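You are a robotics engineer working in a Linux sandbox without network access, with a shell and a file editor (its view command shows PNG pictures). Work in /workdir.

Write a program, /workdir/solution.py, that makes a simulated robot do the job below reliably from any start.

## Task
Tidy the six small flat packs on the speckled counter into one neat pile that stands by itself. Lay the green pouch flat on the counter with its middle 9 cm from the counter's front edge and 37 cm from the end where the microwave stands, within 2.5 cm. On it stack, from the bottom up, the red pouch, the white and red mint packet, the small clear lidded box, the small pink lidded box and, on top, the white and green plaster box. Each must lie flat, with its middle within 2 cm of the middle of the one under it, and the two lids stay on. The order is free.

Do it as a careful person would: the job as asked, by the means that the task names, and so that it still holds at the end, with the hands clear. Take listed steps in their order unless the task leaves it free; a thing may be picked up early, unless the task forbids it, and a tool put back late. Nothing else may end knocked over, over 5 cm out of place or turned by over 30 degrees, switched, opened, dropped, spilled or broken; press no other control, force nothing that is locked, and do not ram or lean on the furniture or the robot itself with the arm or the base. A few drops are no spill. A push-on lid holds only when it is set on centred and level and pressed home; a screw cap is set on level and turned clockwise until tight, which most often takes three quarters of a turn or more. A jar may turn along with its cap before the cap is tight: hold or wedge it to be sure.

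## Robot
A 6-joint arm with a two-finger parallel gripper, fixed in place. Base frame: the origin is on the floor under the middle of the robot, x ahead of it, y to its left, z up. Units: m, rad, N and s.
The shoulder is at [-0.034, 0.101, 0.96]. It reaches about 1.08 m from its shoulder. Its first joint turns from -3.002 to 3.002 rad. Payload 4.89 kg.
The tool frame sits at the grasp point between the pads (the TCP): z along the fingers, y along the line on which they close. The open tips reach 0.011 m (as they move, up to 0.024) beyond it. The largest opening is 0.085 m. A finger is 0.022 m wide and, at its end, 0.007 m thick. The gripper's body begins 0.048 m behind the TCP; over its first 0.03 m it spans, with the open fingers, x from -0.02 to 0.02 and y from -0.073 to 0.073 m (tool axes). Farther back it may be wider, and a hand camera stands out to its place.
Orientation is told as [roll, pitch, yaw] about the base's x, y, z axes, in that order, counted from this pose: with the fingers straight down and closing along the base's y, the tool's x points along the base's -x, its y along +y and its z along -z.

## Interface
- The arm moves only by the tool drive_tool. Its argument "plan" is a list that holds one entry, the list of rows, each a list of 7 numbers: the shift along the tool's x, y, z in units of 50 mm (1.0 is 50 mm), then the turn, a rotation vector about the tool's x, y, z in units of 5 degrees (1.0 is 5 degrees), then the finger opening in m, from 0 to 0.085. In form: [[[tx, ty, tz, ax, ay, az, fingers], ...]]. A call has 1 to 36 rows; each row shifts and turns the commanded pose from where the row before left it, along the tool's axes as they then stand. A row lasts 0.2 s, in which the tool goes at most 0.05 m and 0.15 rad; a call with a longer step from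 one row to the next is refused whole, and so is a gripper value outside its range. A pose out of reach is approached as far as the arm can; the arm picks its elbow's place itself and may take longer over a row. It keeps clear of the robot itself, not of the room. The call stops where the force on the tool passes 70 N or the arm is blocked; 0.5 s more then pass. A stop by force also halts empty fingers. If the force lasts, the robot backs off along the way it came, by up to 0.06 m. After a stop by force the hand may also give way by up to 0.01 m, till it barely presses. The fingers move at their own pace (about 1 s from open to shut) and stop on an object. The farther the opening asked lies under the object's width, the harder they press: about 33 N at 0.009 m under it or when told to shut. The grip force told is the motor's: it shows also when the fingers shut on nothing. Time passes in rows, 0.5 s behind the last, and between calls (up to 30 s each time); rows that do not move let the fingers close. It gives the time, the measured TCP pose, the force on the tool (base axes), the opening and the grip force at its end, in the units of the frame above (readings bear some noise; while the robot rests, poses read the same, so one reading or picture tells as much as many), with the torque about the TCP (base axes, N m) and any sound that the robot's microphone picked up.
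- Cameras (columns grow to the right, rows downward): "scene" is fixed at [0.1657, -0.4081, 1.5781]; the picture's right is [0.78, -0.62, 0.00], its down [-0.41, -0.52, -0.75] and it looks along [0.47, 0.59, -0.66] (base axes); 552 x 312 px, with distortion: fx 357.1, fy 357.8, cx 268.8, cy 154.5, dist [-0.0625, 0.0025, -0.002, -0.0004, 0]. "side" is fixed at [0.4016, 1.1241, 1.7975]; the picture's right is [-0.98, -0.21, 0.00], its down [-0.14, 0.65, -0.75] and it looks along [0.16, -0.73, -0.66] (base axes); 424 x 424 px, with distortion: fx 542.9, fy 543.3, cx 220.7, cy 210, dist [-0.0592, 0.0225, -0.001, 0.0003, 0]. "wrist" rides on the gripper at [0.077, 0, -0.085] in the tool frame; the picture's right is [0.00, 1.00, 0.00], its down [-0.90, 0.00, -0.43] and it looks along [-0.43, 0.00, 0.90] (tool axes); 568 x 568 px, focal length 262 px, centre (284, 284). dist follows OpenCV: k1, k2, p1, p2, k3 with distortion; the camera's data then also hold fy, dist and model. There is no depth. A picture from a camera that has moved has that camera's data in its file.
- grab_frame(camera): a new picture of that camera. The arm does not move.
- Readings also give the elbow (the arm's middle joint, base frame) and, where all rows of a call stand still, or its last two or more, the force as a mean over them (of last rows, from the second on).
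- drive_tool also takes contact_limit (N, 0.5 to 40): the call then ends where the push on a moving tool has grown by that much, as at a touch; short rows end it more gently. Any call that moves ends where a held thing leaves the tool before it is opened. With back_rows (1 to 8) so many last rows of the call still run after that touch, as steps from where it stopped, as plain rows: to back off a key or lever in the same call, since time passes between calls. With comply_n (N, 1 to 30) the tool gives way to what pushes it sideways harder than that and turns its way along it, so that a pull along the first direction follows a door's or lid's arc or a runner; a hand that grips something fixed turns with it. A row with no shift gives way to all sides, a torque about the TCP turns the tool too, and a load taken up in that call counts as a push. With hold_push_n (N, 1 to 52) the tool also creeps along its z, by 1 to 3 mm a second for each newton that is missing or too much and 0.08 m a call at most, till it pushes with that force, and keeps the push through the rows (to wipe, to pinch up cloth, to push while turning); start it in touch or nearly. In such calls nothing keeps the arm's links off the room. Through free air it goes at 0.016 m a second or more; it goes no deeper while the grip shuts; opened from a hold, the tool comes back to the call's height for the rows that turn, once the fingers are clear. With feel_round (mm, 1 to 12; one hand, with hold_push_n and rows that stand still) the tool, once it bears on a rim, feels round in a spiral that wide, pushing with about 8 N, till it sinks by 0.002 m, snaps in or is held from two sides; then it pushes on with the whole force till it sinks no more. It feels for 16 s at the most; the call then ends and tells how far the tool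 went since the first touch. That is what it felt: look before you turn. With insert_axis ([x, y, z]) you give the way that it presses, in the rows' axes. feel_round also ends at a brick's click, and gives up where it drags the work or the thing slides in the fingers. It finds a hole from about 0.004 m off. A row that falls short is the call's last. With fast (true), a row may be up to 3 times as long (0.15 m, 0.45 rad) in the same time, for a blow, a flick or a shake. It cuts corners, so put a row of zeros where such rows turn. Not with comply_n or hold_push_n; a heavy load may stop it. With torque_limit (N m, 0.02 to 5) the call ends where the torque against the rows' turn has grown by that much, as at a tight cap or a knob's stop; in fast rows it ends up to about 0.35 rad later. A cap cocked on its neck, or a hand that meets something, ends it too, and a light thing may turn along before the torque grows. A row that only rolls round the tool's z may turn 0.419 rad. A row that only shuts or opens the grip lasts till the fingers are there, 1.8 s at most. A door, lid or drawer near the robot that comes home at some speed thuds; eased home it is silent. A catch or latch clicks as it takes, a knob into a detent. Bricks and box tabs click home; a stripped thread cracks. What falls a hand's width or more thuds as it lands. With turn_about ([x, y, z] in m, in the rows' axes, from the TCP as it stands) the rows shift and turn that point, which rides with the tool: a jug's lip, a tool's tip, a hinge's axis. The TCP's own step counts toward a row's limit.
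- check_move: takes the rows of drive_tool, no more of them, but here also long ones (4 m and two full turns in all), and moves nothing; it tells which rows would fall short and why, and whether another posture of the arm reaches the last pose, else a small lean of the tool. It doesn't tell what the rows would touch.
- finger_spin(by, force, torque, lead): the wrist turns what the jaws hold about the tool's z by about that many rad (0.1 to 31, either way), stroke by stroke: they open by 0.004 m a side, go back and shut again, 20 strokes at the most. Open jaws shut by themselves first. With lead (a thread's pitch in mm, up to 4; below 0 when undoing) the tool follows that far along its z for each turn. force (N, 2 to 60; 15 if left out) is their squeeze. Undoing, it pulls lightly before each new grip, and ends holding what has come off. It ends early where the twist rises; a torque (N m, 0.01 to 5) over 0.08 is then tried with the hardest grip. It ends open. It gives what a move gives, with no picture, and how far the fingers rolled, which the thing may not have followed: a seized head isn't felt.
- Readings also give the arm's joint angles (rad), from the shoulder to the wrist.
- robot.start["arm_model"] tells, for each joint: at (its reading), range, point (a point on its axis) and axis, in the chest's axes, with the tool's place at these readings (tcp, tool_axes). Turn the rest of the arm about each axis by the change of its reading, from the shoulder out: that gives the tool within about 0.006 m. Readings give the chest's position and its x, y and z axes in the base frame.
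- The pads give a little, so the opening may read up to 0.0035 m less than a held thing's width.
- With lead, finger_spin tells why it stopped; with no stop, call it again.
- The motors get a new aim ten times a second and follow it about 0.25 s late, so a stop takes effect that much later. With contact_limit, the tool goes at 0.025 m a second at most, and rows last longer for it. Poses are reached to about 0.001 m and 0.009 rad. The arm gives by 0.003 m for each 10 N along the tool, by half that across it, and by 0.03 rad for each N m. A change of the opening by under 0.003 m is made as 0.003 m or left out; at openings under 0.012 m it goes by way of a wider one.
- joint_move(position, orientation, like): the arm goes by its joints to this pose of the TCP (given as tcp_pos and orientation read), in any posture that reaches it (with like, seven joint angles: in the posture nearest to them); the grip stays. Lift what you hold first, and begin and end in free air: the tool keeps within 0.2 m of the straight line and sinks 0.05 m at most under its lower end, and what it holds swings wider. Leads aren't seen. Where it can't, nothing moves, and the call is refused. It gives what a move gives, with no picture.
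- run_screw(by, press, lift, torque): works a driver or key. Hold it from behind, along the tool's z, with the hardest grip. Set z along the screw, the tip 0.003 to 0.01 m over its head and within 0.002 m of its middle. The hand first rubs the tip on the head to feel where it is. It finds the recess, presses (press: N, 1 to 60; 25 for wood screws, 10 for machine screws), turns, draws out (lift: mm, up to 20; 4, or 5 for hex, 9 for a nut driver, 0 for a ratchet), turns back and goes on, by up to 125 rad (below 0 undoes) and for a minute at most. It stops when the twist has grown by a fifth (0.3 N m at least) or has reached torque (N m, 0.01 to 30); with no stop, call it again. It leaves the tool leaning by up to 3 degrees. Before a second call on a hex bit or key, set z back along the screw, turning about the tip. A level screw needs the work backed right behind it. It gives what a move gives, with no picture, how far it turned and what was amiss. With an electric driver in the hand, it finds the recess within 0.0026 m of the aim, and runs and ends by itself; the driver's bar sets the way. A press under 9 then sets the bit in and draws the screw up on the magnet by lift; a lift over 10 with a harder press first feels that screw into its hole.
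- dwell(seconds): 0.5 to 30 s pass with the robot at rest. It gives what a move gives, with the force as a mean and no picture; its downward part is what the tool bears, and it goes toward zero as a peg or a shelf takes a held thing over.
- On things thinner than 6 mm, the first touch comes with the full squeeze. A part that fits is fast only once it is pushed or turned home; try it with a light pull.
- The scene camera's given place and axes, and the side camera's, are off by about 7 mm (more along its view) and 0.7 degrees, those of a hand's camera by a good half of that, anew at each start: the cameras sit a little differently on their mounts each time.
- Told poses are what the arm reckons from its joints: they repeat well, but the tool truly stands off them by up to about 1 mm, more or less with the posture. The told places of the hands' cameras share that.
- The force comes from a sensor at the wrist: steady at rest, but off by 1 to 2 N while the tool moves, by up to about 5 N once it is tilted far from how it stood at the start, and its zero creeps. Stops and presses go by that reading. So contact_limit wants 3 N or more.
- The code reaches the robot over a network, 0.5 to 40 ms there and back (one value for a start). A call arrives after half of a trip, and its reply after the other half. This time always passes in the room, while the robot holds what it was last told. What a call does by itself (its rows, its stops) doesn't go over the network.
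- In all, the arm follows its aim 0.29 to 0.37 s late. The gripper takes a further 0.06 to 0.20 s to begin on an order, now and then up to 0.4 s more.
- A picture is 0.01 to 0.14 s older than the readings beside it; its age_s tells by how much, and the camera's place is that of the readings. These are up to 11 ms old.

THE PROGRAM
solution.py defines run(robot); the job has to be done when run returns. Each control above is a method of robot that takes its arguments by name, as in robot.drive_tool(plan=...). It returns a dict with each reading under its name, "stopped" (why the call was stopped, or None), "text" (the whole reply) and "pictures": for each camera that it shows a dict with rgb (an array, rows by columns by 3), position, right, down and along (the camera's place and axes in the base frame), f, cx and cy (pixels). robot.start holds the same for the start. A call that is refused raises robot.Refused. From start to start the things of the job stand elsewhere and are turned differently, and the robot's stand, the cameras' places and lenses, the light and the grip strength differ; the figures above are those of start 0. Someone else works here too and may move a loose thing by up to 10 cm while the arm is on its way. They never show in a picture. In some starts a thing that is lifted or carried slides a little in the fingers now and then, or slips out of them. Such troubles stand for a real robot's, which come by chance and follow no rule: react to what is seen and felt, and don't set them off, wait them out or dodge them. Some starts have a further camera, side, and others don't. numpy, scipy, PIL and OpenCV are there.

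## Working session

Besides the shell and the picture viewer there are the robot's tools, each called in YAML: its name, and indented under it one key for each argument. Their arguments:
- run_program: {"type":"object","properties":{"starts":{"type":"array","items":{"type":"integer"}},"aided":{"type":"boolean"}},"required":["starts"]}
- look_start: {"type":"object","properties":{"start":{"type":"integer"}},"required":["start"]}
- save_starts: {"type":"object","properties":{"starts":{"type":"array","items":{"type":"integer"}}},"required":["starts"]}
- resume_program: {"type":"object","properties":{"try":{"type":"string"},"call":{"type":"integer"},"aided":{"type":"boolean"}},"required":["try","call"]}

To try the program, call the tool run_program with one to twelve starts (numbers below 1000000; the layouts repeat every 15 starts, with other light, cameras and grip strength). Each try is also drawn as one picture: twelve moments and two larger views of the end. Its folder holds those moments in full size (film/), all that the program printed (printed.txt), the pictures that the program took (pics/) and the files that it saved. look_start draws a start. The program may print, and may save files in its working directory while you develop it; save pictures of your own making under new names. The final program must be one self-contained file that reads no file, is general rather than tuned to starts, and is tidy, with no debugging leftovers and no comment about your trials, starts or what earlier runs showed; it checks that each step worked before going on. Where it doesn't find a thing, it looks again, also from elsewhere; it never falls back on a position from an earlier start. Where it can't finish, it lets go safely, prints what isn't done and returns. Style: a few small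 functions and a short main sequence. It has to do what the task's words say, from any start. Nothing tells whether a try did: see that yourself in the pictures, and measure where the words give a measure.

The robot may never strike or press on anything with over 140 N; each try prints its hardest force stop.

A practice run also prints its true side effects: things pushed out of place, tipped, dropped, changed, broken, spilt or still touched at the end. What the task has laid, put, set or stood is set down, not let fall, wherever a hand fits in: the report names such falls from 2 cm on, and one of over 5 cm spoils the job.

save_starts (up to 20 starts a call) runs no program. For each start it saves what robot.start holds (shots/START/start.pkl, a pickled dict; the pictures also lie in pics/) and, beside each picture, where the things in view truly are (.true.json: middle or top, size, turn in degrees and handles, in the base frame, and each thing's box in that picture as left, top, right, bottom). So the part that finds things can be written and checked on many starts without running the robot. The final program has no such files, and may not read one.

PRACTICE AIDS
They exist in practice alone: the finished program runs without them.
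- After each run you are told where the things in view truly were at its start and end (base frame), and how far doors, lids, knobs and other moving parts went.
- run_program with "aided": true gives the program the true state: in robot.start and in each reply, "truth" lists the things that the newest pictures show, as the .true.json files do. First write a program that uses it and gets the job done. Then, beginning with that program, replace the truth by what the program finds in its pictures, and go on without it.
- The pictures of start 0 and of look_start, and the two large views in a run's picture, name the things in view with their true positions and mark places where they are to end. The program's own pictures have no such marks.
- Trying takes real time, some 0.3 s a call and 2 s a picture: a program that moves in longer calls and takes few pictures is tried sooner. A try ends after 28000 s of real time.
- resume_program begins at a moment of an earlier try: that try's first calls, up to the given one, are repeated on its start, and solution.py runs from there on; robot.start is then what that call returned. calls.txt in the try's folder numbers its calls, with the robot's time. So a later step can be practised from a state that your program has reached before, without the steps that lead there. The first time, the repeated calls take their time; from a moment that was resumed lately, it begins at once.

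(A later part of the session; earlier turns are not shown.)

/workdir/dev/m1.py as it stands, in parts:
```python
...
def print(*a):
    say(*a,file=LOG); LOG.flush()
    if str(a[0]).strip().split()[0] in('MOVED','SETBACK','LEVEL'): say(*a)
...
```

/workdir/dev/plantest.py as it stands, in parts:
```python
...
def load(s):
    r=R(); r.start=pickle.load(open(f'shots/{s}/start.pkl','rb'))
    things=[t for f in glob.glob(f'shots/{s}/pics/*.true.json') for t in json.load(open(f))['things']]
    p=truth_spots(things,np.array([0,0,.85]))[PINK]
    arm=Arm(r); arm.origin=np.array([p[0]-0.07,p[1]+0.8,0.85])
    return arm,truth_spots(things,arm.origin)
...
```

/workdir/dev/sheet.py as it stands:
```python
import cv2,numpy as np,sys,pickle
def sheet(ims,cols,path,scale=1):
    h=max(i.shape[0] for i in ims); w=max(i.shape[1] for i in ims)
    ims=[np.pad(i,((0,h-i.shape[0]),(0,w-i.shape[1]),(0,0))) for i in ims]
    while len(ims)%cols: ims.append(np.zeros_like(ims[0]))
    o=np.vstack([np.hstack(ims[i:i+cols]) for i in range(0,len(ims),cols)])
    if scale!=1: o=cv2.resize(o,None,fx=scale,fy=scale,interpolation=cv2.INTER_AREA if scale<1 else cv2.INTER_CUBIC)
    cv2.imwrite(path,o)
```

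run_program:
  starts: [7,8,9,10,11,12,13,14,16]
  aided: true

```text
start 7: the program crashed; ended at 13 s after 13 calls; force stops 0; side effects: none; picture: runs/012_start7/film.png
truly, at the start (base frame, m): kelp pouch middle [0.727, 0.545, 0.853], turned 180.0 degrees; chilli pouch middle [0.714, 0.351, 0.853], turned 180.0 degrees; mint packet middle [0.625, 0.069, 0.854], turned 90.0 degrees; food box middle [0.67, -0.07, 0.864], turned 180.0 degrees; food box middle [0.67, -0.2, 0.861], turned 180.0 degrees; food box lid middle [0.67, -0.07, 0.882], turned 180.0 degrees; plaster box middle [0.808, -0.122, 0.859], turned -107.0 degrees; food box lid middle [0.67, -0.2, 0.876], turned 180.0 degrees; microwave time dial middle [0.771, 0.141, 1.007], turned to -0.0 degrees (shut 0.0, open 330.0); microwave start button middle [0.78, 0.119, 0.899], slid to -0.0 (shut 0.0, open 0.002); microwave stop button middle [0.78, 0.163, 0.899], slid to -0.0 (shut 0.0, open 0.002); air fryer temperature dial middle [0.866, -0.095, 1.08], turned to 0.0 degrees (shut 0.0, open 270.0); air fryer timer dial middle [0.866, -0.185, 1.08], turned to 0.0 degrees (shut 0.0, open 270.0); microwave door middle [0.796, 0.386, 1.001], turned to 0.0 degrees (shut 0.0, open 100.0); counter second drawer middle [0.795, 0.15, 0.724], slid to 0.0 (shut 0.0, open 0.37); air fryer basket middle [0.935, -0.14, 0.938], slid to 0.0 (shut 0.0, open 0.195)
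truly, at the end (base frame, m): kelp pouch middle [0.727, 0.545, 0.853], turned 180.0 degrees; chilli pouch middle [0.714, 0.351, 0.853], turned 180.0 degrees; mint packet middle [0.625, 0.069, 0.854], turned 90.0 degrees; food box middle [0.67, -0.07, 0.864], turned 180.0 degrees; food box middle [0.67, -0.2, 0.861], turned 180.0 degrees; food box lid middle [0.67, -0.07, 0.882], turned 180.0 degrees; plaster box middle [0.808, -0.122, 0.859], turned -107.0 degrees; food box lid middle [0.67, -0.2, 0.876], turned 180.0 degrees; microwave door middle [0.796, 0.386, 1.001], turned to 0.0 degrees (shut 0.0, open 100.0); kimchi fridge dial middle [0.562, 0.75, 0.74], turned to 0.0 degrees (shut 0.0, open 90.0); counter first drawer middle [0.795, 0.45, 0.724], slid to 0.0 (shut 0.0, open 0.37); microwave turntable middle [0.977, 0.377, 0.898], turned to 0.0 degrees (shut 0.0, open 90.0)
truly, parts that move: microwave time dial turns from 0 (shut) to 330 (open) degrees: -0 at the start, -0 to -0 on the way, -0 at the end; microwave start button slides from 0 (shut) to 2 (open) mm: -0 at the start, -0 to -0 on the way, -0 at the end; microwave stop button slides from 0 (shut) to 2 (open) mm: -0 at the start, -0 to -0 on the way, -0 at the end; air fryer temperature dial turns from 0 (shut) to 270 (open) degrees: 0 at the start, 0 to 0 on the way, 0 at the end; air fryer timer dial turns from 0 (shut) to 270 (open) degrees: 0 at the start, 0 to 0 on the way, 0 at the end; microwave door turns from 0 (shut) to 100 (open) degrees: 0 at the start, 0 to 0 on the way, 0 at the end; counter second drawer slides from 0 (shut) to 370 (open) mm: 0 at the start, 0 to 0 on the way, 0 at the end; air fryer basket slides from 0 (shut) to 195 (open) mm: 0 at the start, 0 to 0 on the way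, 0 at the end
Traceback (most recent call last):
  File "solution.py", line 415, in run
    arm.go(np.array([0.06,y,0.25,0,0])); look(arm,spots,('walk',))
    ~~~~~~^^^^^^^^^^^^^^^^^^^^^^^^^^^^^
  File "solution.py", line 228, in go
    raise Setback(f"a move ended early ({self.reading['stopped'] or 'out of reach'})")
<run_path>.Setback: a move ended early (out of reach)

start 8: the program ran to its end; ended at 339 s after 295 calls; force stops 0; side effects: none; picture: runs/012_start8/film.png
truly, at the start (base frame, m): kelp pouch middle [0.707, 0.547, 0.853], turned -180.0 degrees; kitchen counter top [0.688, -0.6, 0.85], turned -90.0 degrees; chilli pouch middle [0.675, 0.395, 0.853], turned -180.0 degrees; mint packet middle [0.649, 0.061, 0.854], turned 90.0 degrees; food box middle [0.67, -0.07, 0.864], turned -180.0 degrees; food box middle [0.67, -0.2, 0.861], turned -180.0 degrees; food box lid middle [0.67, -0.07, 0.882], turned -180.0 degrees; plaster box middle [0.828, -0.009, 0.859], turned 79.0 degrees; food box lid middle [0.67, -0.2, 0.876], turned -180.0 degrees; toaster cancel button middle [0.653, -0.355, 0.888], slid to -0.0 (shut 0.0, open 0.002); toaster lever middle [0.759, -0.385, 0.976], slid to -0.0 (shut 0.0, open 0.076); toaster middle [0.79, -0.385, 0.945], turned -90.0 degrees; air fryer timer dial middle [0.866, -0.185, 1.08], turned to 0.0 degrees (shut 0.0, open 270.0); plate middle [0.698, -0.56, 0.861], turned 90.0 degrees; air fryer temperature dial middle [0.866, -0.095, 1.08], turned to 0.0 degrees (shut 0.0, open 270.0)
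truly, at the end (base frame, m): kelp pouch middle [0.679, 0.229, 0.853], turned -90.0 degrees; kitchen counter top [0.688, -0.6, 0.85], turned -90.0 degrees; chilli pouch middle [0.682, 0.229, 0.86], turned -90.0 degrees; mint packet middle [0.682, 0.229, 0.868], turned 90.0 degrees; food box middle [0.682, 0.229, 0.886], turned 180.0 degrees; food box middle [0.683, 0.229, 0.919], turned 180.0 degrees; food box lid middle [0.682, 0.229, 0.904], turned 180.0 degrees; plaster box middle [0.682, 0.229, 0.947], turned 90.0 degrees; food box lid middle [0.683, 0.229, 0.934], turned 180.0 degrees; microwave time dial middle [0.771, 0.142, 1.007], turned to -0.0 degrees (shut 0.0, open 330.0); microwave stop button middle [0.78, 0.164, 0.899], slid to -0.0 (shut 0.0, open 0.002); microwave door middle [0.796, 0.386, 1.001], turned to 0.0 degrees (shut 0.0, open 100.0); microwave start button middle [0.78, 0.12, 0.899], slid to -0.0 (shut 0.0, open 0.002); counter second drawer middle [0.795, 0.15, 0.724], slid to 0.0 (shut 0.0, open 0.37); air fryer temperature dial middle [0.866, -0.095, 1.08], turned to 0.0 degrees (shut 0.0, open 270.0); microwave turntable middle [0.976, 0.378, 0.898], turned to 0.0 degrees (shut 0.0, open 90.0)
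truly, parts that move: toaster cancel button slides from 0 (shut) to 2 (open) mm: -0 at the start, -0 to -0 on the way, -0 at the end; toaster lever slides from 0 (shut) to 76 (open) mm: -0 at the start, -0 to -0 on the way, -0 at the end; air fryer timer dial turns from 0 (shut) to 270 (open) degrees: 0 at the start, 0 to 0 on the way, 0 at the end; air fryer temperature dial turns from 0 (shut) to 270 (open) degrees: 0 at the start, 0 to 0 on the way, 0 at the end; toaster browning dial turns from 0 (shut) to 250 (open) degrees: 100 at the start, 100 to 100 on the way, 100 at the end; air fryer basket slides from 0 (shut) to 195 (open) mm: 0 at the start, 0 to 0 on the way, 0 at the end; microwave time dial turns from 0 (shut) to 330 (open) degrees: -0 at the start, -0 to -0 on the way, -0 at the end; microwave start button slides from 0 (shut) to 2 (open) mm: -0 at the start, -0 to -0 on the way, -0 at the end
SETBACK lost t: 126.8 [ 0.0736 -0.205   0.0338 -0.      5.    ] 0.0677
LEVEL 6

start 9: the program ran to its end; ended at 348 s after 266 calls; force stops 0; side effects: none; picture: runs/012_start9/film.png
truly, at the start (base frame, m): kelp pouch middle [0.687, 0.545, 0.853], turned -180.0 degrees; kitchen counter top [0.688, -0.6, 0.85], turned -90.0 degrees; chilli pouch middle [0.716, 0.393, 0.853], turned -180.0 degrees; mint packet middle [0.64, 0.029, 0.854], turned 90.0 degrees; food box middle [0.67, -0.07, 0.864], turned -180.0 degrees; food box middle [0.67, -0.2, 0.861], turned -180.0 degrees; food box lid middle [0.67, -0.07, 0.882], turned -180.0 degrees; plaster box middle [0.779, -0.005, 0.859], turned -2.0 degrees; food box lid middle [0.67, -0.2, 0.876], turned -180.0 degrees; toaster cancel button middle [0.653, -0.355, 0.888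], slid to -0.0 (shut 0.0, open 0.002); toaster browning dial middle [0.65, -0.415, 0.888], turned to 100.0 degrees (shut 0.0, open 250.0); toaster lever middle [0.759, -0.385, 0.976], slid to -0.0 (shut 0.0, open 0.076); toaster middle [0.79, -0.385, 0.945], turned -90.0 degrees; air fryer timer dial middle [0.866, -0.185, 1.08], turned to 0.0 degrees (shut 0.0, open 270.0); air fryer temperature dial middle [0.866, -0.095, 1.08], turned to 0.0 degrees (shut 0.0, open 270.0); plate middle [0.698, -0.56, 0.861], turned 90.0 degrees
truly, at the end (base frame, m): kelp pouch middle [0.681, 0.23, 0.853], turned -90.0 degrees; kitchen counter top [0.688, -0.6, 0.85], turned -90.0 degrees; chilli pouch middle [0.681, 0.23, 0.86], turned -90.0 degrees; mint packet middle [0.681, 0.231, 0.868], turned 90.0 degrees; food box middle [0.682, 0.231, 0.886], turned -180.0 degrees; food box middle [0.681, 0.229, 0.919], turned -180.0 degrees; food box lid middle [0.682, 0.231, 0.904], turned -180.0 degrees; plaster box middle [0.681, 0.23, 0.947], turned -90.0 degrees; food box lid middle [0.681, 0.229, 0.934], turned -180.0 degrees; microwave time dial middle [0.771, 0.142, 1.007], turned to -0.0 degrees (shut 0.0, open 330.0); microwave stop button middle [0.78, 0.164, 0.899], slid to -0.0 (shut 0.0, open 0.002); microwave door middle [0.796, 0.386, 1.001], turned to 0.0 degrees (shut 0.0, open 100.0); microwave start button middle [0.78, 0.12, 0.899], slid to -0.0 (shut 0.0, open 0.002); counter second drawer middle [0.795, 0.15, 0.724], slid to 0.0 (shut 0.0, open 0.37); air fryer temperature dial middle [0.866, -0.095, 1.08], turned to 0.0 degrees (shut 0.0, open 270.0); microwave turntable middle [0.976, 0.378, 0.898], turned to 0.0 degrees (shut 0.0, open 90.0)
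truly, parts that move: toaster cancel button slides from 0 (shut) to 2 (open) mm: -0 at the start, -0 to -0 on the way, -0 at the end; toaster browning dial turns from 0 (shut) to 250 (open) degrees: 100 at the start, 100 to 100 on the way, 100 at the end; toaster lever slides from 0 (shut) to 76 (open) mm: -0 at the start, -0 to -0 on the way, -0 at the end; air fryer timer dial turns from 0 (shut) to 270 (open) degrees: 0 at the start, 0 to 0 on the way, 0 at the end; air fryer temperature dial turns from 0 (shut) to 270 (open) degrees: 0 at the start, 0 to 0 on the way, 0 at the end; air fryer basket slides from 0 (shut) to 195 (open) mm: 0 at the start, 0 to 0 on the way, 0 at the end; microwave time dial turns from 0 (shut) to 330 (open) degrees: -0 at the start, -0 to -0 on the way, -0 at the end; microwave start button slides from 0 (shut) to 2 (open) mm: -0 at the start, -0 to -0 on the way, -0 at the end
   MOVED plaster box [ 0.179 -0.605  0.    88.   ] [ 0.235 -0.573  0.    83.   ] ('hover', 'plaster box') 275.8
LEVEL 6

start 10: the program ran to its end; ended at 343 s after 286 calls; force stops 0; side effects: none; picture: runs/012_start10/film.png
truly, at the start (base frame, m): kelp pouch middle [0.48, 0.72, 0.853], turned 180.0 degrees; chilli pouch middle [0.515, 0.59, 0.853], turned 180.0 degrees; mint packet middle [0.498, 0.253, 0.854], turned 90.0 degrees; food box middle [0.47, 0.13, 0.864], turned 180.0 degrees; food box middle [0.47, 0.0, 0.861], turned 180.0 degrees; food box lid middle [0.47, 0.13, 0.882], turned 180.0 degrees; plaster box middle [0.65, 0.237, 0.859], turned -28.0 degrees; food box lid middle [0.47, 0.0, 0.876], turned 180.0 degrees; microwave time dial middle [0.571, 0.341, 1.007], turned to -0.0 degrees (shut 0.0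, open 330.0); microwave start button middle [0.58, 0.319, 0.899], slid to -0.0 (shut 0.0, open 0.002); microwave stop button middle [0.58, 0.363, 0.899], slid to -0.0 (shut 0.0, open 0.002); microwave door middle [0.596, 0.586, 1.001], turned to 0.0 degrees (shut 0.0, open 100.0); air fryer temperature dial middle [0.666, 0.105, 1.08], turned to 0.0 degrees (shut 0.0, open 270.0); air fryer timer dial middle [0.666, 0.015, 1.08], turned to 0.0 degrees (shut 0.0, open 270.0); counter second drawer middle [0.595, 0.35, 0.724], slid to 0.0 (shut 0.0, open 0.37); air fryer basket middle [0.735, 0.06, 0.938], slid to 0.0 (shut 0.0, open 0.195)
truly, at the end (base frame, m): kelp pouch middle [0.481, 0.43, 0.853], turned -90.0 degrees; kitchen counter top [0.488, -0.4, 0.85], turned -90.0 degrees; chilli pouch middle [0.481, 0.43, 0.86], turned -90.0 degrees; mint packet middle [0.483, 0.429, 0.868], turned 90.0 degrees; food box middle [0.482, 0.43, 0.886], turned -180.0 degrees; food box middle [0.483, 0.43, 0.919], turned 180.0 degrees; food box lid middle [0.482, 0.43, 0.904], turned -180.0 degrees; plaster box middle [0.482, 0.428, 0.947], turned -90.0 degrees; food box lid middle [0.483, 0.43, 0.934], turned 180.0 degrees; microwave time dial middle [0.571, 0.341, 1.007], turned to -0.0 degrees (shut 0.0, open 330.0); microwave stop button middle [0.58, 0.363, 0.899], slid to -0.0 (shut 0.0, open 0.002); microwave door middle [0.596, 0.586, 1.001], turned to 0.0 degrees (shut 0.0, open 100.0); microwave start button middle [0.58, 0.319, 0.899], slid to -0.0 (shut 0.0, open 0.002); counter second drawer middle [0.595, 0.35, 0.724], slid to 0.0 (shut 0.0, open 0.37); air fryer temperature dial middle [0.666, 0.105, 1.08], turned to 0.0 degrees (shut 0.0, open 270.0);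 microwave turntable middle [0.777, 0.577, 0.898], turned to 0.0 degrees (shut 0.0, open 90.0)
truly, parts that move: microwave time dial turns from 0 (shut) to 330 (open) degrees: -0 at the start, -0 to -0 on the way, -0 at the end; microwave start button slides from 0 (shut) to 2 (open) mm: -0 at the start, -0 to -0 on the way, -0 at the end; microwave stop button slides from 0 (shut) to 2 (open) mm: -0 at the start, -0 to -0 on the way, -0 at the end; microwave door turns from 0 (shut) to 100 (open) degrees: 0 at the start, 0 to 0 on the way, 0 at the end; air fryer temperature dial turns from 0 (shut) to 270 (open) degrees: 0 at the start, 0 to 0 on the way, 0 at the end; air fryer timer dial turns from 0 (shut) to 270 (open) degrees: 0 at the start, 0 to 0 on the way, 0 at the end; counter second drawer slides from 0 (shut) to 370 (open) mm: 0 at the start, 0 to 0 on the way, 0 at the end; air fryer basket slides from 0 (shut) to 195 (open) mm: 0 at the start, 0 to 0 on the way, 0 at the end
   MOVED red pouch [  0.115  -0.21    0.    -90.   ] [  0.031  -0.255   0.    -87.   ] ('hover', 'red pouch') 101.9
SETBACK a move ended early (stopped in row 3: the held thing left the tool; the commanded pose is now the measured one) t: 157.0 [ 0.0802 -0.4997  0.0646 -0.      5.    ] 0.0543
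   MOVED mint packet [ 0.098 -0.547  0.     0.   ] [ 0.081 -0.499  0.     0.   ] ('setback', 'mint packet') 160.0
LEVEL 6

start 11: the program ran to its end; ended at 282 s after 218 calls; force stops 0; side effects: none; picture: runs/012_start11/film.png
truly, at the start (base frame, m): kelp pouch middle [0.662, 0.553, 0.853], turned 180.0 degrees; chilli pouch middle [0.646, 0.417, 0.853], turned 180.0 degrees; mint packet middle [0.645, 0.099, 0.854], turned 90.0 degrees; food box middle [0.67, -0.07, 0.864], turned 180.0 degrees; food box middle [0.67, -0.2, 0.861], turned 180.0 degrees; food box lid middle [0.67, -0.07, 0.882], turned 180.0 degrees; plaster box middle [0.805, 0.024, 0.859], turned -74.0 degrees; food box lid middle [0.67, -0.2, 0.876], turned 180.0 degrees; microwave time dial middle [0.771, 0.141, 1.007], turned to -0.0 degrees (shut 0.0, open 330.0)
truly, at the end (base frame, m): kelp pouch middle [0.681, 0.23, 0.853], turned -90.0 degrees; chilli pouch middle [0.683, 0.23, 0.86], turned -90.0 degrees; mint packet middle [0.682, 0.23, 0.868], turned 90.0 degrees; food box middle [0.682, 0.229, 0.886], turned 180.0 degrees; food box middle [0.683, 0.23, 0.919], turned 180.0 degrees; food box lid middle [0.682, 0.229, 0.904], turned 180.0 degrees; plaster box middle [0.683, 0.23, 0.947], turned -90.0 degrees; food box lid middle [0.683, 0.23, 0.934], turned 180.0 degrees; microwave time dial middle [0.771, 0.141, 1.007], turned to -0.0 degrees (shut 0.0, open 330.0); microwave stop button middle [0.78, 0.163, 0.899], slid to -0.0 (shut 0.0, open 0.002); microwave door middle [0.796, 0.386, 1.001], turned to 0.0 degrees (shut 0.0, open 100.0); microwave start button middle [0.78, 0.119, 0.899], slid to -0.0 (shut 0.0, open 0.002); counter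 second drawer middle [0.795, 0.15, 0.724], slid to 0.0 (shut 0.0, open 0.37); air fryer temperature dial middle [0.866, -0.095, 1.08], turned to 0.0 degrees (shut 0.0, open 270.0); microwave turntable middle [0.977, 0.377, 0.898], turned to 0.0 degrees (shut 0.0, open 90.0); counter first drawer middle [0.795, 0.45, 0.724], slid to 0.0 (shut 0.0, open 0.37)
truly, parts that move: microwave time dial turns from 0 (shut) to 330 (open) degrees: -0 at the start, -0 to -0 on the way, -0 at the end; microwave door turns from 0 (shut) to 100 (open) degrees: 0 at the start, 0 to 0 on the way, 0 at the end; microwave stop button slides from 0 (shut) to 2 (open) mm: -0 at the start, -0 to -0 on the way, -0 at the end; microwave start button slides from 0 (shut) to 2 (open) mm: -0 at the start, -0 to -0 on the way, -0 at the end; microwave turntable turns from 0 (shut) to 90 (open) degrees: 0 at the start, 0 to 0 on the way, 0 at the end; air fryer temperature dial turns from 0 (shut) to 270 (open) degrees: 0 at the start, 0 to 0 on the way, 0 at the end; counter second drawer slides from 0 (shut) to 370 (open) mm: 0 at the start, 0 to 0 on the way, 0 at the end; counter first drawer slides from 0 (shut) to 370 (open) mm: 0 at the start, 0 to 0 on the way, 0 at the end
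LEVEL 6

start 12: the program ran to its end; ended at 408 s after 329 calls; force stops 0; side effects: none; picture: runs/012_start12/film.png
truly, at the start (base frame, m): kelp pouch middle [0.75, 0.553, 0.853], turned -180.0 degrees; kitchen counter top [0.688, -0.6, 0.85], turned -90.0 degrees; chilli pouch middle [0.716, 0.397, 0.853], turned -180.0 degrees; mint packet middle [0.628, 0.127, 0.854], turned 90.0 degrees; food box middle [0.67, -0.07, 0.864], turned -180.0 degrees; food box middle [0.67, -0.2, 0.861], turned -180.0 degrees; food box lid middle [0.67, -0.07, 0.882], turned -180.0 degrees; plaster box middle [0.8, -0.014, 0.859], turned 143.0 degrees; food box lid middle [0.67, -0.2, 0.876], turned -180.0 degrees; air fryer temperature dial middle [0.866, -0.095, 1.08], turned to 0.0 degrees (shut 0.0, open 270.0); air fryer timer dial middle [0.866, -0.185, 1.08], turned to 0.0 degrees (shut 0.0, open 270.0); microwave time dial middle [0.771, 0.142, 1.007], turned to -0.0 degrees (shut 0.0, open 330.0); microwave start button middle [0.78, 0.12, 0.899], slid to -0.0 (shut 0.0, open 0.002); toaster cancel button middle [0.653, -0.355, 0.888], slid to -0.0 (shut 0.0, open 0.002); toaster lever middle [0.759, -0.385, 0.976], slid to -0.0 (shut 0.0, open 0.076); microwave stop button middle [0.78, 0.164, 0.899], slid to -0.0 (shut 0.0, open 0.002)
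truly, at the end (base frame, m): kelp pouch middle [0.682, 0.23, 0.853], turned -90.0 degrees; chilli pouch middle [0.681, 0.229, 0.86], turned -90.0 degrees; mint packet middle [0.682, 0.23, 0.868], turned 90.0 degrees; food box middle [0.682, 0.23, 0.886], turned 180.0 degrees; food box middle [0.682, 0.231, 0.919], turned 180.0 degrees; food box lid middle [0.682, 0.23, 0.904], turned 180.0 degrees; plaster box middle [0.682, 0.229, 0.947], turned 90.0 degrees; food box lid middle [0.682, 0.231, 0.934], turned 180.0 degrees; microwave time dial middle [0.771, 0.142, 1.007], turned to -0.0 degrees (shut 0.0, open 330.0); microwave stop button middle [0.78, 0.164, 0.899], slid to -0.0 (shut 0.0, open 0.002); microwave door middle [0.796, 0.386, 1.001], turned to 0.0 degrees (shut 0.0, open 100.0); microwave start button middle [0.78, 0.12, 0.899], slid to -0.0 (shut 0.0, open 0.002); counter second drawer middle [0.795, 0.15, 0.724], slid to 0.0 (shut 0.0, open 0.37); air fryer temperature dial middle [0.866, -0.095, 1.08], turned to 0.0 degrees (shut 0.0, open 270.0); microwave turntable middle [0.976, 0.378, 0.898], turned to 0.0 degrees (shut 0.0, open 90.0); counter first drawer middle [0.795, 0.45, 0.724], slid to 0.0 (shut 0.0, open 0.37)
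truly, parts that move: air fryer temperature dial turns from 0 (shut) to 270 (open) degrees: 0 at the start, 0 to 0 on the way, 0 at the end; air fryer timer dial turns from 0 (shut) to 270 (open) degrees: 0 at the start, 0 to 0 on the way, 0 at the end; microwave time dial turns from 0 (shut) to 330 (open) degrees: -0 at the start, -0 to -0 on the way, -0 at the end; microwave start button slides from 0 (shut) to 2 (open) mm: -0 at the start, -0 to -0 on the way, -0 at the end; toaster cancel button slides from 0 (shut) to 2 (open) mm: -0 at the start, -0 to -0 on the way, -0 at the end; toaster lever slides from 0 (shut) to 76 (open) mm: -0 at the start, -0 to -0 on the way, -0 at the end; microwave stop button slides from 0 (shut) to 2 (open) mm: -0 at the start, -0 to -0 on the way, -0 at the end; air fryer basket slides from 0 (shut) to 195 (open) mm: 0 at the start, 0 to 0 on the way, 0 at the end
SETBACK a move ended early (stopped in row 9: the held thing left the tool; the commanded pose is now the measured one) t: 151.7 [  0.0812  -0.2026   0.0347 -38.002    4.9848] 0.0664
   MOVED red pouch [  0.087  -0.203   0.    -90.   ] [  0.082  -0.203   0.    -61.   ] ('setback', 'red pouch') 154.9
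SETBACK a move ended early (stopped in row 2: the held thing left the tool; the commanded pose is now the measured one) t: 197.5 [ 0.0805 -0.2402  0.0345 -0.      5.    ] 0.0664
   MOVED red pouch [  0.082  -0.203   0.    -61.   ] [ 0.082 -0.223  0.     0.   ] ('setback', 'red pouch') 202.6
LEVEL 6

start 13: the program ran to its end; ended at 308 s after 245 calls; force stops 0; side effects: none; picture: runs/012_start13/film.png
truly, at the start (base frame, m): kelp pouch middle [0.697, 0.475, 0.853], turned -180.0 degrees; kitchen counter top [0.688, -0.65, 0.85], turned -90.0 degrees; chilli pouch middle [0.679, 0.342, 0.853], turned -180.0 degrees; mint packet middle [0.636, 0.018, 0.854], turned 90.0 degrees; food box middle [0.67, -0.12, 0.864], turned -180.0 degrees; food box middle [0.67, -0.25, 0.861], turned -180.0 degrees; food box lid middle [0.67, -0.12, 0.882], turned -180.0 degrees; plaster box middle [0.829, -0.021, 0.859], turned 180.0 degrees; food box lid middle [0.67, -0.25, 0.876], turned -180.0 degrees; toaster cancel button middle [0.653, -0.405, 0.888], slid to -0.0 (shut 0.0, open 0.002); toaster lever middle [0.759, -0.435, 0.976], slid to -0.0 (shut 0.0, open 0.076); air fryer timer dial middle [0.866, -0.235, 1.08], turned to 0.0 degrees (shut 0.0, open 270.0); air fryer temperature dial middle [0.866, -0.145, 1.08], turned to 0.0 degrees (shut 0.0, open 270.0); toaster browning dial middle [0.65, -0.465, 0.888], turned to 100.0 degrees (shut 0.0, open 250.0); toaster middle [0.79, -0.435, 0.945], turned -90.0 degrees; microwave time dial middle [0.771, 0.092, 1.007], turned to -0.0 degrees (shut 0.0, open 330.0)
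truly, at the end (base frame, m): kelp pouch middle [0.682, 0.18, 0.853], turned -90.0 degrees; chilli pouch middle [0.681, 0.18, 0.86], turned -90.0 degrees; mint packet middle [0.682, 0.18, 0.868], turned 90.0 degrees; food box middle [0.683, 0.18, 0.886], turned 180.0 degrees; food box middle [0.682, 0.18, 0.919], turned 180.0 degrees; food box lid middle [0.683, 0.18, 0.904], turned 180.0 degrees; plaster box middle [0.681, 0.18, 0.947], turned 90.0 degrees; food box lid middle [0.682, 0.18, 0.934], turned 180.0 degrees; microwave time dial middle [0.771, 0.092, 1.007], turned to -0.0 degrees (shut 0.0, open 330.0); microwave stop button middle [0.78, 0.114, 0.899], slid to -0.0 (shut 0.0, open 0.002); microwave door middle [0.796, 0.336, 1.001], turned to 0.0 degrees (shut 0.0, open 100.0); microwave start button middle [0.78, 0.07, 0.899], slid to -0.0 (shut 0.0, open 0.002); counter second drawer middle [0.795, 0.1, 0.724], slid to 0.0 (shut 0.0, open 0.37); air fryer temperature dial middle [0.866, -0.145, 1.08], turned to 0.0 degrees (shut 0.0, open 270.0); microwave turntable middle [0.976, 0.328, 0.898], turned to 0.0 degrees (shut 0.0, open 90.0); counter first drawer middle [0.795, 0.4, 0.724], slid to 0.0 (shut 0.0, open 0.37)
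truly, parts that move: toaster cancel button slides from 0 (shut) to 2 (open) mm: -0 at the start, -0 to -0 on the way, -0 at the end; toaster lever slides from 0 (shut) to 76 (open) mm: -0 at the start, -0 to -0 on the way, -0 at the end; air fryer timer dial turns from 0 (shut) to 270 (open) degrees: 0 at the start, 0 to 0 on the way, 0 at the end; air fryer temperature dial turns from 0 (shut) to 270 (open) degrees: 0 at the start, 0 to 0 on the way, 0 at the end; toaster browning dial turns from 0 (shut) to 250 (open) degrees: 100 at the start, 100 to 100 on the way, 100 at the end; microwave time dial turns from 0 (shut) to 330 (open) degrees: -0 at the start, -0 to -0 on the way, -0 at the end; microwave start button slides from 0 (shut) to 2 (open) mm: -0 at the start, -0 to -0 on the way, -0 at the end; air fryer basket slides from 0 (shut) to 195 (open) mm: 0 at the start, 0 to 0 on the way, 0 at the end
LEVEL 6

start 14: the program ran to its end; ended at 317 s after 247 calls; force stops 0; side effects: none; picture: runs/012_start14/film.png
truly, at the start (base frame, m): kelp pouch middle [0.695, 0.477, 0.853], turned -180.0 degrees; chilli pouch middle [0.73, 0.303, 0.853], turned -180.0 degrees; mint packet middle [0.635, 0.062, 0.854], turned 90.0 degrees; food box middle [0.67, -0.12, 0.864], turned -180.0 degrees; food box middle [0.67, -0.25, 0.861], turned -180.0 degrees; food box lid middle [0.67, -0.12, 0.882], turned -180.0 degrees; plaster box middle [0.795, -0.243, 0.859], turned -123.0 degrees; food box lid middle [0.67, -0.25, 0.876], turned -180.0 degrees; microwave time dial middle [0.771, 0.092, 1.007], turned to -0.0 degrees (shut 0.0, open 330.0); air fryer temperature dial middle [0.866, -0.145, 1.08], turned to 0.0 degrees (shut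 0.0, open 270.0); air fryer timer dial middle [0.866, -0.235, 1.08], turned to 0.0 degrees (shut 0.0, open 270.0); microwave start button middle [0.78, 0.07, 0.899], slid to -0.0 (shut 0.0, open 0.002); microwave stop button middle [0.78, 0.114, 0.899], slid to -0.0 (shut 0.0, open 0.002); toaster cancel button middle [0.653, -0.405, 0.888], slid to -0.0 (shut 0.0, open 0.002); toaster lever middle [0.759, -0.435, 0.976], slid to -0.0 (shut 0.0, open 0.076); air fryer basket middle [0.936, -0.19, 0.938], slid to 0.0 (shut 0.0, open 0.195)
truly, at the end (base frame, m): kelp pouch middle [0.683, 0.18, 0.853], turned -90.0 degrees; kitchen counter top [0.688, -0.65, 0.85], turned -90.0 degrees; chilli pouch middle [0.681, 0.181, 0.86], turned -90.0 degrees; mint packet middle [0.682, 0.18, 0.868], turned 90.0 degrees; food box middle [0.682, 0.18, 0.886], turned 180.0 degrees; food box middle [0.682, 0.181, 0.919], turned 180.0 degrees; food box lid middle [0.682, 0.18, 0.904], turned 180.0 degrees; plaster box middle [0.681, 0.18, 0.947], turned -90.0 degrees; food box lid middle [0.682, 0.181, 0.934], turned 180.0 degrees; microwave time dial middle [0.771, 0.092, 1.007], turned to -0.0 degrees (shut 0.0, open 330.0); microwave stop button middle [0.78, 0.114, 0.899], slid to -0.0 (shut 0.0, open 0.002); microwave door middle [0.796, 0.336, 1.001], turned to 0.0 degrees (shut 0.0, open 100.0); microwave start button middle [0.78, 0.07, 0.899], slid to -0.0 (shut 0.0, open 0.002); counter second drawer middle [0.795, 0.1, 0.724], slid to 0.0 (shut 0.0, open 0.37); air fryer temperature dial middle [0.866, -0.145, 1.08], turned to 0.0 degrees (shut 0.0, open 270.0); microwave turntable middle [0.976, 0.328, 0.898], turned to 0.0 degrees (shut 0.0, open 90.0)
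truly, parts that move: microwave time dial turns from 0 (shut) to 330 (open) degrees: -0 at the start, -0 to -0 on the way, -0 at the end; air fryer temperature dial turns from 0 (shut) to 270 (open) degrees: 0 at the start, 0 to 0 on the way, 0 at the end; air fryer timer dial turns from 0 (shut) to 270 (open) degrees: 0 at the start, 0 to 0 on the way, 0 at the end; microwave start button slides from 0 (shut) to 2 (open) mm: -0 at the start, -0 to -0 on the way, -0 at the end; microwave stop button slides from 0 (shut) to 2 (open) mm: -0 at the start, -0 to -0 on the way, -0 at the end; toaster cancel button slides from 0 (shut) to 2 (open) mm: -0 at the start, -0 to -0 on the way, -0 at the end; toaster lever slides from 0 (shut) to 76 (open) mm: -0 at the start, -0 to -0 on the way, -0 at the end; air fryer basket slides from 0 (shut) to 195 (open) mm: 0 at the start, 0 to 0 on the way, 0 at the end
LEVEL 6

start 16: the program ran to its end; ended at 345 s after 295 calls; force stops 0; side effects: none; picture: runs/012_start16/film.png
truly, at the start (base frame, m): kelp pouch middle [0.697, 0.507, 0.853], turned 180.0 degrees; kitchen counter top [0.688, -0.6, 0.85], turned -90.0 degrees; chilli pouch middle [0.708, 0.352, 0.853], turned 180.0 degrees; mint packet middle [0.741, 0.114, 0.854], turned 90.0 degrees; food box middle [0.67, -0.07, 0.864], turned 180.0 degrees; food box middle [0.67, -0.2, 0.861], turned 180.0 degrees; food box lid middle [0.67, -0.07, 0.882], turned 180.0 degrees; plaster box middle [0.831, -0.121, 0.859], turned -115.0 degrees; food box lid middle [0.67, -0.2, 0.876], turned 180.0 degrees; microwave time dial middle [0.771, 0.141, 1.007], turned to -0.0 degrees (shut 0.0, open 330.0); microwave stop button middle [0.78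, 0.163, 0.899], slid to -0.0 (shut 0.0, open 0.002); microwave start button middle [0.78, 0.119, 0.899], slid to -0.0 (shut 0.0, open 0.002)
truly, at the end (base frame, m): kelp pouch middle [0.681, 0.23, 0.853], turned -90.0 degrees; chilli pouch middle [0.682, 0.23, 0.86], turned -90.0 degrees; mint packet middle [0.682, 0.229, 0.868], turned 90.0 degrees; food box middle [0.682, 0.229, 0.886], turned 180.0 degrees; food box middle [0.682, 0.23, 0.919], turned 180.0 degrees; food box lid middle [0.682, 0.229, 0.904], turned 180.0 degrees; plaster box middle [0.682, 0.23, 0.947], turned -90.0 degrees; food box lid middle [0.682, 0.23, 0.934], turned 180.0 degrees; microwave time dial middle [0.771, 0.141, 1.007], turned to -0.0 degrees (shut 0.0, open 330.0); microwave stop button middle [0.78, 0.163, 0.899], slid to -0.0 (shut 0.0, open 0.002); microwave door middle [0.796, 0.386, 1.001], turned to 0.0 degrees (shut 0.0, open 100.0); microwave start button middle [0.78, 0.119, 0.899], slid to -0.0 (shut 0.0, open 0.002); counter second drawer middle [0.795, 0.15, 0.724], slid to 0.0 (shut 0.0, open 0.37); air fryer temperature dial middle [0.866, -0.095, 1.08], turned to 0.0 degrees (shut 0.0, open 270.0); microwave turntable middle [0.977, 0.377, 0.898], turned to 0.0 degrees (shut 0.0, open 90.0); counter first drawer middle [0.795, 0.45, 0.724], slid to 0.0 (shut 0.0, open 0.37)
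truly, parts that move: microwave time dial turns from 0 (shut) to 330 (open) degrees: -0 at the start, -0 to -0 on the way, -0 at the end; microwave stop button slides from 0 (shut) to 2 (open) mm: -0 at the start, -0 to -0 on the way, -0 at the end; microwave start button slides from 0 (shut) to 2 (open) mm: -0 at the start, -0 to -0 on the way, -0 at the end; microwave door turns from 0 (shut) to 100 (open) degrees: 0 at the start, 0 to 0 on the way, 0 at the end; air fryer temperature dial turns from 0 (shut) to 270 (open) degrees: 0 at the start, 0 to 0 on the way, 0 at the end; counter second drawer slides from 0 (shut) to 370 (open) mm: 0 at the start, 0 to 0 on the way, 0 at the end; microwave turntable turns from 0 (shut) to 90 (open) degrees: 0 at the start, 0 to 0 on the way, 0 at the end; counter first drawer slides from 0 (shut) to 370 (open) mm: 0 at the start, 0 to 0 on the way, 0 at the end
SETBACK a move ended early (stopped in row 2: the held thing left the tool; the commanded pose is now the measured one) t: 167.5 [ 0.0788 -0.4872  0.052  -0.     15.    ] 0.0557
   MOVED mint packet [ 0.112 -0.487  0.     0.   ] [ 0.107 -0.487  0.     0.   ] ('setback', 'mint packet') 170.5
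LEVEL 6
```

```bash
cd /workdir && grep -h -A1 -E "^(green|red).*Carry" runs/012_start*/log.txt >/dev/null; for s in 8 9 10 11 12 13 14 16; do echo == $s; grep -E "settle" runs/012_start$s/log.txt | awk 'length>170' | sed -E 's/\([0-9.]+, /(/g'; done; echo; grep -B12 -A2 SETBACK runs/012_start{8,10,12,16}/log.txt | cut -c14-150 | grep -v settle; grep -h "in hand" runs/01[12]_start*/log.txt | awk '{gsub(/[\[\]]/,""); if ($3>2.5||$3<-2||$4>2||$4<-2||$6>1||$6<-1) print}'
```

```text
== 8
   settle [(0.0751, 0.1, -0.1), (0.0677, 4.7, 1.6), (0.0677, 4.4, 1.3), (0.0677, 4.4, 1.3), (0.0677, 4.7, 1.5), (0.0677, 4.7, 1.3)]
== 9
== 10
   settle [(0.0753, 0.1, 0.3), (0.0675, 4.1, -0.4), (0.0675, 3.7, -0.4), (0.0675, 3.8, -0.4), (0.0675, 4.3, -0.2), (0.0675, 3.5, -0.5)]
   settle [(0.0753, 0.1, 0.4), (0.0675, 4.5, 1.0), (0.0675, 4.2, 0.8), (0.0675, 4.3, 0.8), (0.0675, 3.9, 0.4), (0.0675, 4.4, 0.8)]
== 11
   settle [(0.0753, 0.1, -0.4), (0.0675, 4.5, 0.3), (0.0675, 3.9, 0.6), (0.0675, 5.0, 0.7), (0.0675, 4.3, 0.5), (0.0675, 4.7, 0.5)]
== 12
== 13
   settle [(0.0751, 0.0, 0.6), (0.0712, 0.1, 0.5), (0.0677, 4.2, 0.2), (0.0677, 4.1, 0.0), (0.0677, 4.0, 0.1), (0.0677, 4.0, 0.5)]
== 14
   settle [(0.0752, 0.1, 0.0), (0.0679, 4.2, -0.2), (0.0679, 4.0, 0.2), (0.0679, 4.0, 0.3), (0.0679, 4.0, 0.2), (0.0679, 3.5, 0.1)]
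== 16
   settle [(0.0752, 0.0, 0.0), (0.0656, 5.5, -0.5), (0.0656, 6.0, -0.3), (0.0656, 5.9, -0.4), (0.0656, 6.3, -0.4), (0.0656, 5.5, -0.4)]
   settle [(0.0752, 0.0, -0.4), (0.0656, 6.6, 2.5), (0.0656, 7.1, 2.4), (0.0656, 6.6, 2.4), (0.0656, 6.3, 2.4), (0.0656, 6.3, 2.4)]

t8/log.txt-    leg 5 93.0 0.0677 4.1
t8/log.txt-   in hand [ -1.4  -0.4 -19.9] 0.0 0.0677 3.8
t8/log.txt-   set down [-0.0002 -0.0006  0.0004 -0.      0.    ] [0.3, -0.2, 0.5] stopped in row 18: the force on the tool changed by as 
t8/log.txt-   placed [-0.003 -0.001  0.     0.   ]
t8/log.txt-red pouch [  0.075  -0.205   0.    -90.   ] Carry [  0.075   -0.1989   0.0763 -90.       5.    ] t 101.4
t8/log.txt-red pouch [  0.075  -0.205   0.    -90.   ] Carry [  0.075   -0.1989   0.0763 -90.       5.    ] t 109.3
t8/log.txt-   at grip [-0.0002  0.0002  0.0004  0.      0.    ] [0.1, -0.1, 0.1]
t8/log.txt-   gripped 0.0677 4.7 [-0.1, -0.3, 1.3]
t8/log.txt-    leg 0 122.4 0.0677 4.7
t8/log.txt-   in hand [  0.3  -0.5 -20.2] 0.0 0.0677 4.2
t8/log.txt-    leg 2 126.8 0.0677 0.2
t8/log.txt:SETBACK lost t: 126.8 [ 0.0736 -0.205   0.0338 -0.      5.    ] 0.0677
t8/log.txt-red pouch [ 0.073 -0.206  0.    -1.   ] Carry [ 0.0669 -0.2059  0.0763 -1.      5.    ] t 143.9
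t8/log.txt-red pouch [ 0.073 -0.206  0.    -1.   ] Carry [ 0.0669 -0.2059  0.0763 -1.      5.    ] t 149.9

t10/log.txt-    leg 5 126.9 0.0675 4.3
t10/log.txt-   in hand [  0.2  -1.  -19.3] 0.0 0.0675 3.9
t10/log.txt-   set down [ 0.0001  0.0002 -0.0006 -0.      0.    ] [0.5, 0.4, 1.6] stopped in row 19: the force on the tool changed by as 
t10/log.txt-   placed [-0.001 -0.    -0.001  0.   ]
t10/log.txt-mint packet [ 0.098 -0.547  0.     0.   ] Carry [ 0.0916 -0.547   0.0806  0.      5.    ] t 135.6
t10/log.txt-mint packet [ 0.098 -0.547  0.     0.   ] Carry [ 0.0916 -0.547   0.0806  0.      5.    ] t 142.0
t10/log.txt-   at grip [ 0.0004 -0.0005  0.0005 -0.      0.    ] [-0.3, 0.5, 0.6]
t10/log.txt-   gripped 0.0599 17.6 [-0.3, 0.5, 0.5]
t10/log.txt-    leg 0 153.8 0.0599 17.7
t10/log.txt-   in hand [  0.7  -0.1 -21. ] 0.0 0.0599 17.4
t10/log.txt-    leg 1 155.5 0.0599 18.0
t10/log.txt:SETBACK a move ended early (stopped in row 3: the held thing left the tool; the commanded pose is now the measured one) t: 15
t10/log.txt-   MOVED mint packet [ 0.098 -0.547  0.     0.   ] [ 0.081 -0.499  0.     0.   ] ('setback', 'mint packet') 160.0
t10/log.txt-mint packet [ 0.081 -0.499  0.     0.   ] Carry [ 0.0746 -0.499   0.0806  0.      5.    ] t 176.4

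t12/log.txt-red pouch [  0.116  -0.203   0.    -90.   ] Slide [ 0.1046 -0.203   0.0782  0.     10.    ] t 113.3
t12/log.txt-   press depth -0.0003 [-1.0, -0.5, 2.9]
t12/log.txt-   slid [1.6, -0.4, 2.6]
t12/log.txt-   lag [0.001 0.    0.    0.   ]
t12/log.txt-red pouch [  0.087  -0.203   0.    -90.   ] Carry [  0.087   -0.1969   0.0763 -90.       5.    ] t 127.1
t12/log.txt-red pouch [  0.087  -0.203   0.    -90.   ] Carry [  0.087   -0.1969   0.0763 -90.       5.    ] t 132.8
t12/log.txt-   at grip [-0.0002  0.0002 -0.0003  0.      0.    ] [0.3, -0.6, -0.2]
t12/log.txt-   gripped 0.068 4.3 [1.1, -0.4, 0.5]
t12/log.txt-    leg 0 147.6 0.0675 3.6
t12/log.txt-   in hand [  1.6  -0.  -20.3] 0.0 0.0675 4.2
t12/log.txt-    leg 1 149.4 0.0675 4.1
t12/log.txt:SETBACK a move ended early (stopped in row 9: the held thing left the tool; the commanded pose is now the measured one) t: 15
t12/log.txt-   MOVED red pouch [  0.087  -0.203   0.    -90.   ] [  0.082  -0.203   0.    -61.   ] ('setback', 'red pouch') 154.9
t12/log.txt-red pouch [  0.082  -0.203   0.    -61.   ] Carry [  0.0791  -0.1977   0.0763 -61.       5.    ] t 171.2
t12/log.txt-red pouch [  0.082  -0.203   0.    -61.   ] Carry [  0.0791  -0.1977   0.0763 -61.       5.    ] t 177.9
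t12/log.txt-   at grip [-0.0005 -0.0003  0.0002  0.      0.    ] [0.0, -0.1, -0.2]
t12/log.txt-   gripped 0.068 4.5 [-0.3, -0.1, 1.4]
t12/log.txt-    leg 0 192.4 0.0675 4.4
t12/log.txt-   in hand [  0.6  -0.1 -19.2] -0.0 0.0675 3.6
t12/log.txt-    leg 2 196.2 0.0675 4.0
t12/log.txt:SETBACK a move ended early (stopped in row 2: the held thing left the tool; the commanded pose is now the measured one) t: 19
t12/log.txt-   MOVED red pouch [  0.082  -0.203   0.    -61.   ] [ 0.082 -0.223  0.     0.   ] ('setback', 'red pouch') 202.6
t12/log.txt-red pouch [ 0.082 -0.223  0.     0.   ] Carry [ 0.0759 -0.223   0.0763  0.      5.    ] t 218.2

t16/log.txt-mint packet [ 0.141 -0.486  0.     0.   ] Slide [ 0.1034 -0.486   0.0829  0.     30.    ] t 132.3
t16/log.txt-mint packet [ 0.141 -0.486  0.     0.   ] Slide [ 0.1034 -0.486   0.0829  0.     30.    ] t 138.7
t16/log.txt-   press depth -0.0004 [-1.0, 0.6, 3.1]
t16/log.txt-   slid [0.0, 1.1, 5.8]
t16/log.txt-   lag [ 0.001 -0.001  0.     0.   ]
t16/log.txt-mint packet [ 0.112 -0.487  0.     0.   ] Carry [ 0.0924 -0.487   0.0819  0.     15.    ] t 151.4
t16/log.txt-mint packet [ 0.112 -0.487  0.     0.   ] Carry [ 0.0924 -0.487   0.0819  0.     15.    ] t 154.2
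t16/log.txt-   at grip [ 0.     -0.0001 -0.0002 -0.      0.    ] [-0.5, 0.2, 0.5]
t16/log.txt-   gripped 0.0601 16.0 [-0.3, 0.1, 0.3]
t16/log.txt-    leg 0 165.7 0.0601 16.1
t16/log.txt-   in hand [  3.4  -0.7 -22.5] 0.0 0.0601 16.2
t16/log.txt:SETBACK a move ended early (stopped in row 2: the held thing left the tool; the commanded pose is now the measured one) t: 16
t16/log.txt-   MOVED mint packet [ 0.112 -0.487  0.     0.   ] [ 0.107 -0.487  0.     0.   ] ('setback', 'mint packet') 170.5
t16/log.txt-mint packet [ 0.107 -0.487  0.     0.   ] Carry [ 0.0926 -0.487   0.0806  0.      5.    ] t 186.2
   in hand   0.8  -0.2 -18.7 -90.0 0.074 11.5
   in hand   1.3  -0.8 -18.4 -90.0 0.074 11.0
   in hand   1.1   0.  -18.5 -90.0 0.074 12.5
   in hand  11.8   0.  -22.5 0.0 0.0601 19.7
   in hand  11.2  -0.1 -21.9 0.0 0.0601 19.5
   in hand  11.1   0.  -21.7 0.0 0.0601 19.8
   in hand   5.9  -0.6 -25.5 0.0 0.0591 14.4
   in hand   4.8  -0.4 -25.3 0.0 0.0591 14.3
   in hand   4.9  -0.2 -24.8 0.0 0.0591 14.5
   in hand   5.7  -0.9 -25.3 0.0 0.0591 10.8
   in hand   5.4  -0.9 -25.5 0.0 0.0591 11.1
   in hand   6.3  -0.5 -25.1 0.0 0.0591 11.0
   in hand  11.2   0.8 -24.7 0.0 0.0592 11.6
   in hand  11.6   0.  -26.4 0.0 0.0592 11.5
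   in hand  10.9  -0.2 -26.8 0.0 0.0592 10.8
   in hand   3.4  -0.7 -22.5 0.0 0.0601 16.2
   in hand   9.1  -0.8 -20.8 0.0 0.0601 16.8
   in hand   9.7  -0.6 -20.1 0.0 0.0601 16.6
   in hand   6.3  -0.1 -25.4 0.0 0.0592 15.9
   in hand   6.7  -0.3 -25.5 0.0 0.0592 15.0
   in hand   6.4  -0.5 -24.7 0.0 0.0592 15.4
```

```bash
cd /workdir && cat > dev/data.py <<'E'
import glob,pickle,cv2,numpy as np,sys
sys.path.insert(0,'/workdir/dev')
from sheet import sheet
RUNS=sorted(glob.glob('/workdir/runs/01[12]_start*'),key=lambda p:int(p.split('start')[1]))
def shots(run,decode=True):
    S=pickle.load(open(run+'/shots.pkl','rb'))
    if decode:
        for s in S: s['rgb']=cv2.imdecode(s['rgb'],1)
    return S
E
python - <<'E'
import sys; sys.path.insert(0,'dev')
from data import *
ims=[]
for r in RUNS:
    S=shots(r); s=[s for s in S if s['tag']==('survey',)]
    if len(s)<3: continue
    im=s[2]['rgb'][:380,:,::-1].copy(); cv2.putText(im,r.split('_')[-1],(5,20),0,0.7,(0,255,255),2); ims.append(im)
sheet(ims[:12],3,'v/a.png')
print([s['tag'] for s in S]); print({k:v for k,v in S[0].items() if k not in('rgb','things')})
E
```

```text
[('first',), ('second',), ('walk',), ('walk',), ('corner',), ('turn',), ('turn',), ('survey',), ('survey',), ('survey',), ('survey',), ('hover', 'green pouch'), ('held', 'green pouch'), ('held1', 'green pouch'), ('held2', 'green pouch'), ('placed', 'green pouch'), ('hover', 'red pouch'), ('slid', 'red pouch'), ('hover', 'red pouch'), ('held', 'red pouch'), ('held2', 'red pouch'), ('placed', 'red pouch'), ('hover', 'mint packet'), ('slid', 'mint packet'), ('hover', 'mint packet'), ('held', 'mint packet'), ('setback', 'mint packet'), ('survey',), ('survey',), ('survey',), ('survey',), ('hover', 'mint packet'), ('held', 'mint packet'), ('held2', 'mint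 packet'), ('placed', 'mint packet'), ('hover', 'clear box'), ('held', 'clear box'), ('held1', 'clear box'), ('held2', 'clear box'), ('placed', 'clear box'), ('hover', 'pink box'), ('held', 'pink box'), ('held1', 'pink box'), ('held2', 'pink box'), ('placed', 'pink box'), ('hover', 'plaster box'), ('slid', 'plaster box'), ('hover', 'plaster box'), ('held', 'plaster box'), ('held1', 'plaster box'), ('held2', 'plaster box'), ('placed', 'plaster box'), ('end',)]
{'position': array([0.3275, 0.1691, 1.2435]), 'right': array([-7.e-04,  1.e+00,  3.e-03]), 'down': array([ 0.7009, -0.0017,  0.7133]), 'along': array([ 0.7133,  0.0026, -0.7008]), 'f': 262.5, 'cx': 284.0, 'cy': 284.0, 'age_s': 0.035, 'tag': ('first',), 'stance': array([-0.1728, -0.4307,  0.3408, -0.    , 20.    ]), 'opening': 0.0851, 'origin': array([0.6 , 0.6 , 0.85]), 'truth': {'green pouch': array([  0.097,  -0.093,   0.   , -90.   ]), 'red pouch': array([  0.108,  -0.248,   0.   , -90.   ]), 'mint packet': array([ 0.141, -0.486,  0.   ,  0.   ]), 'clear box': array([ 0.07, -0.67,  0.  ,  0.  ]), 'plaster box': array([  0.231,  -0.721,   0.   , -25.   ]), 'pink box': array([ 0.07, -0.8 ,  0.  ,  0.  ])}, 'tcp': [0.4272, 0.1693, 1.1908], 'ori': [0.002, -0.349, 0.0]}
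```

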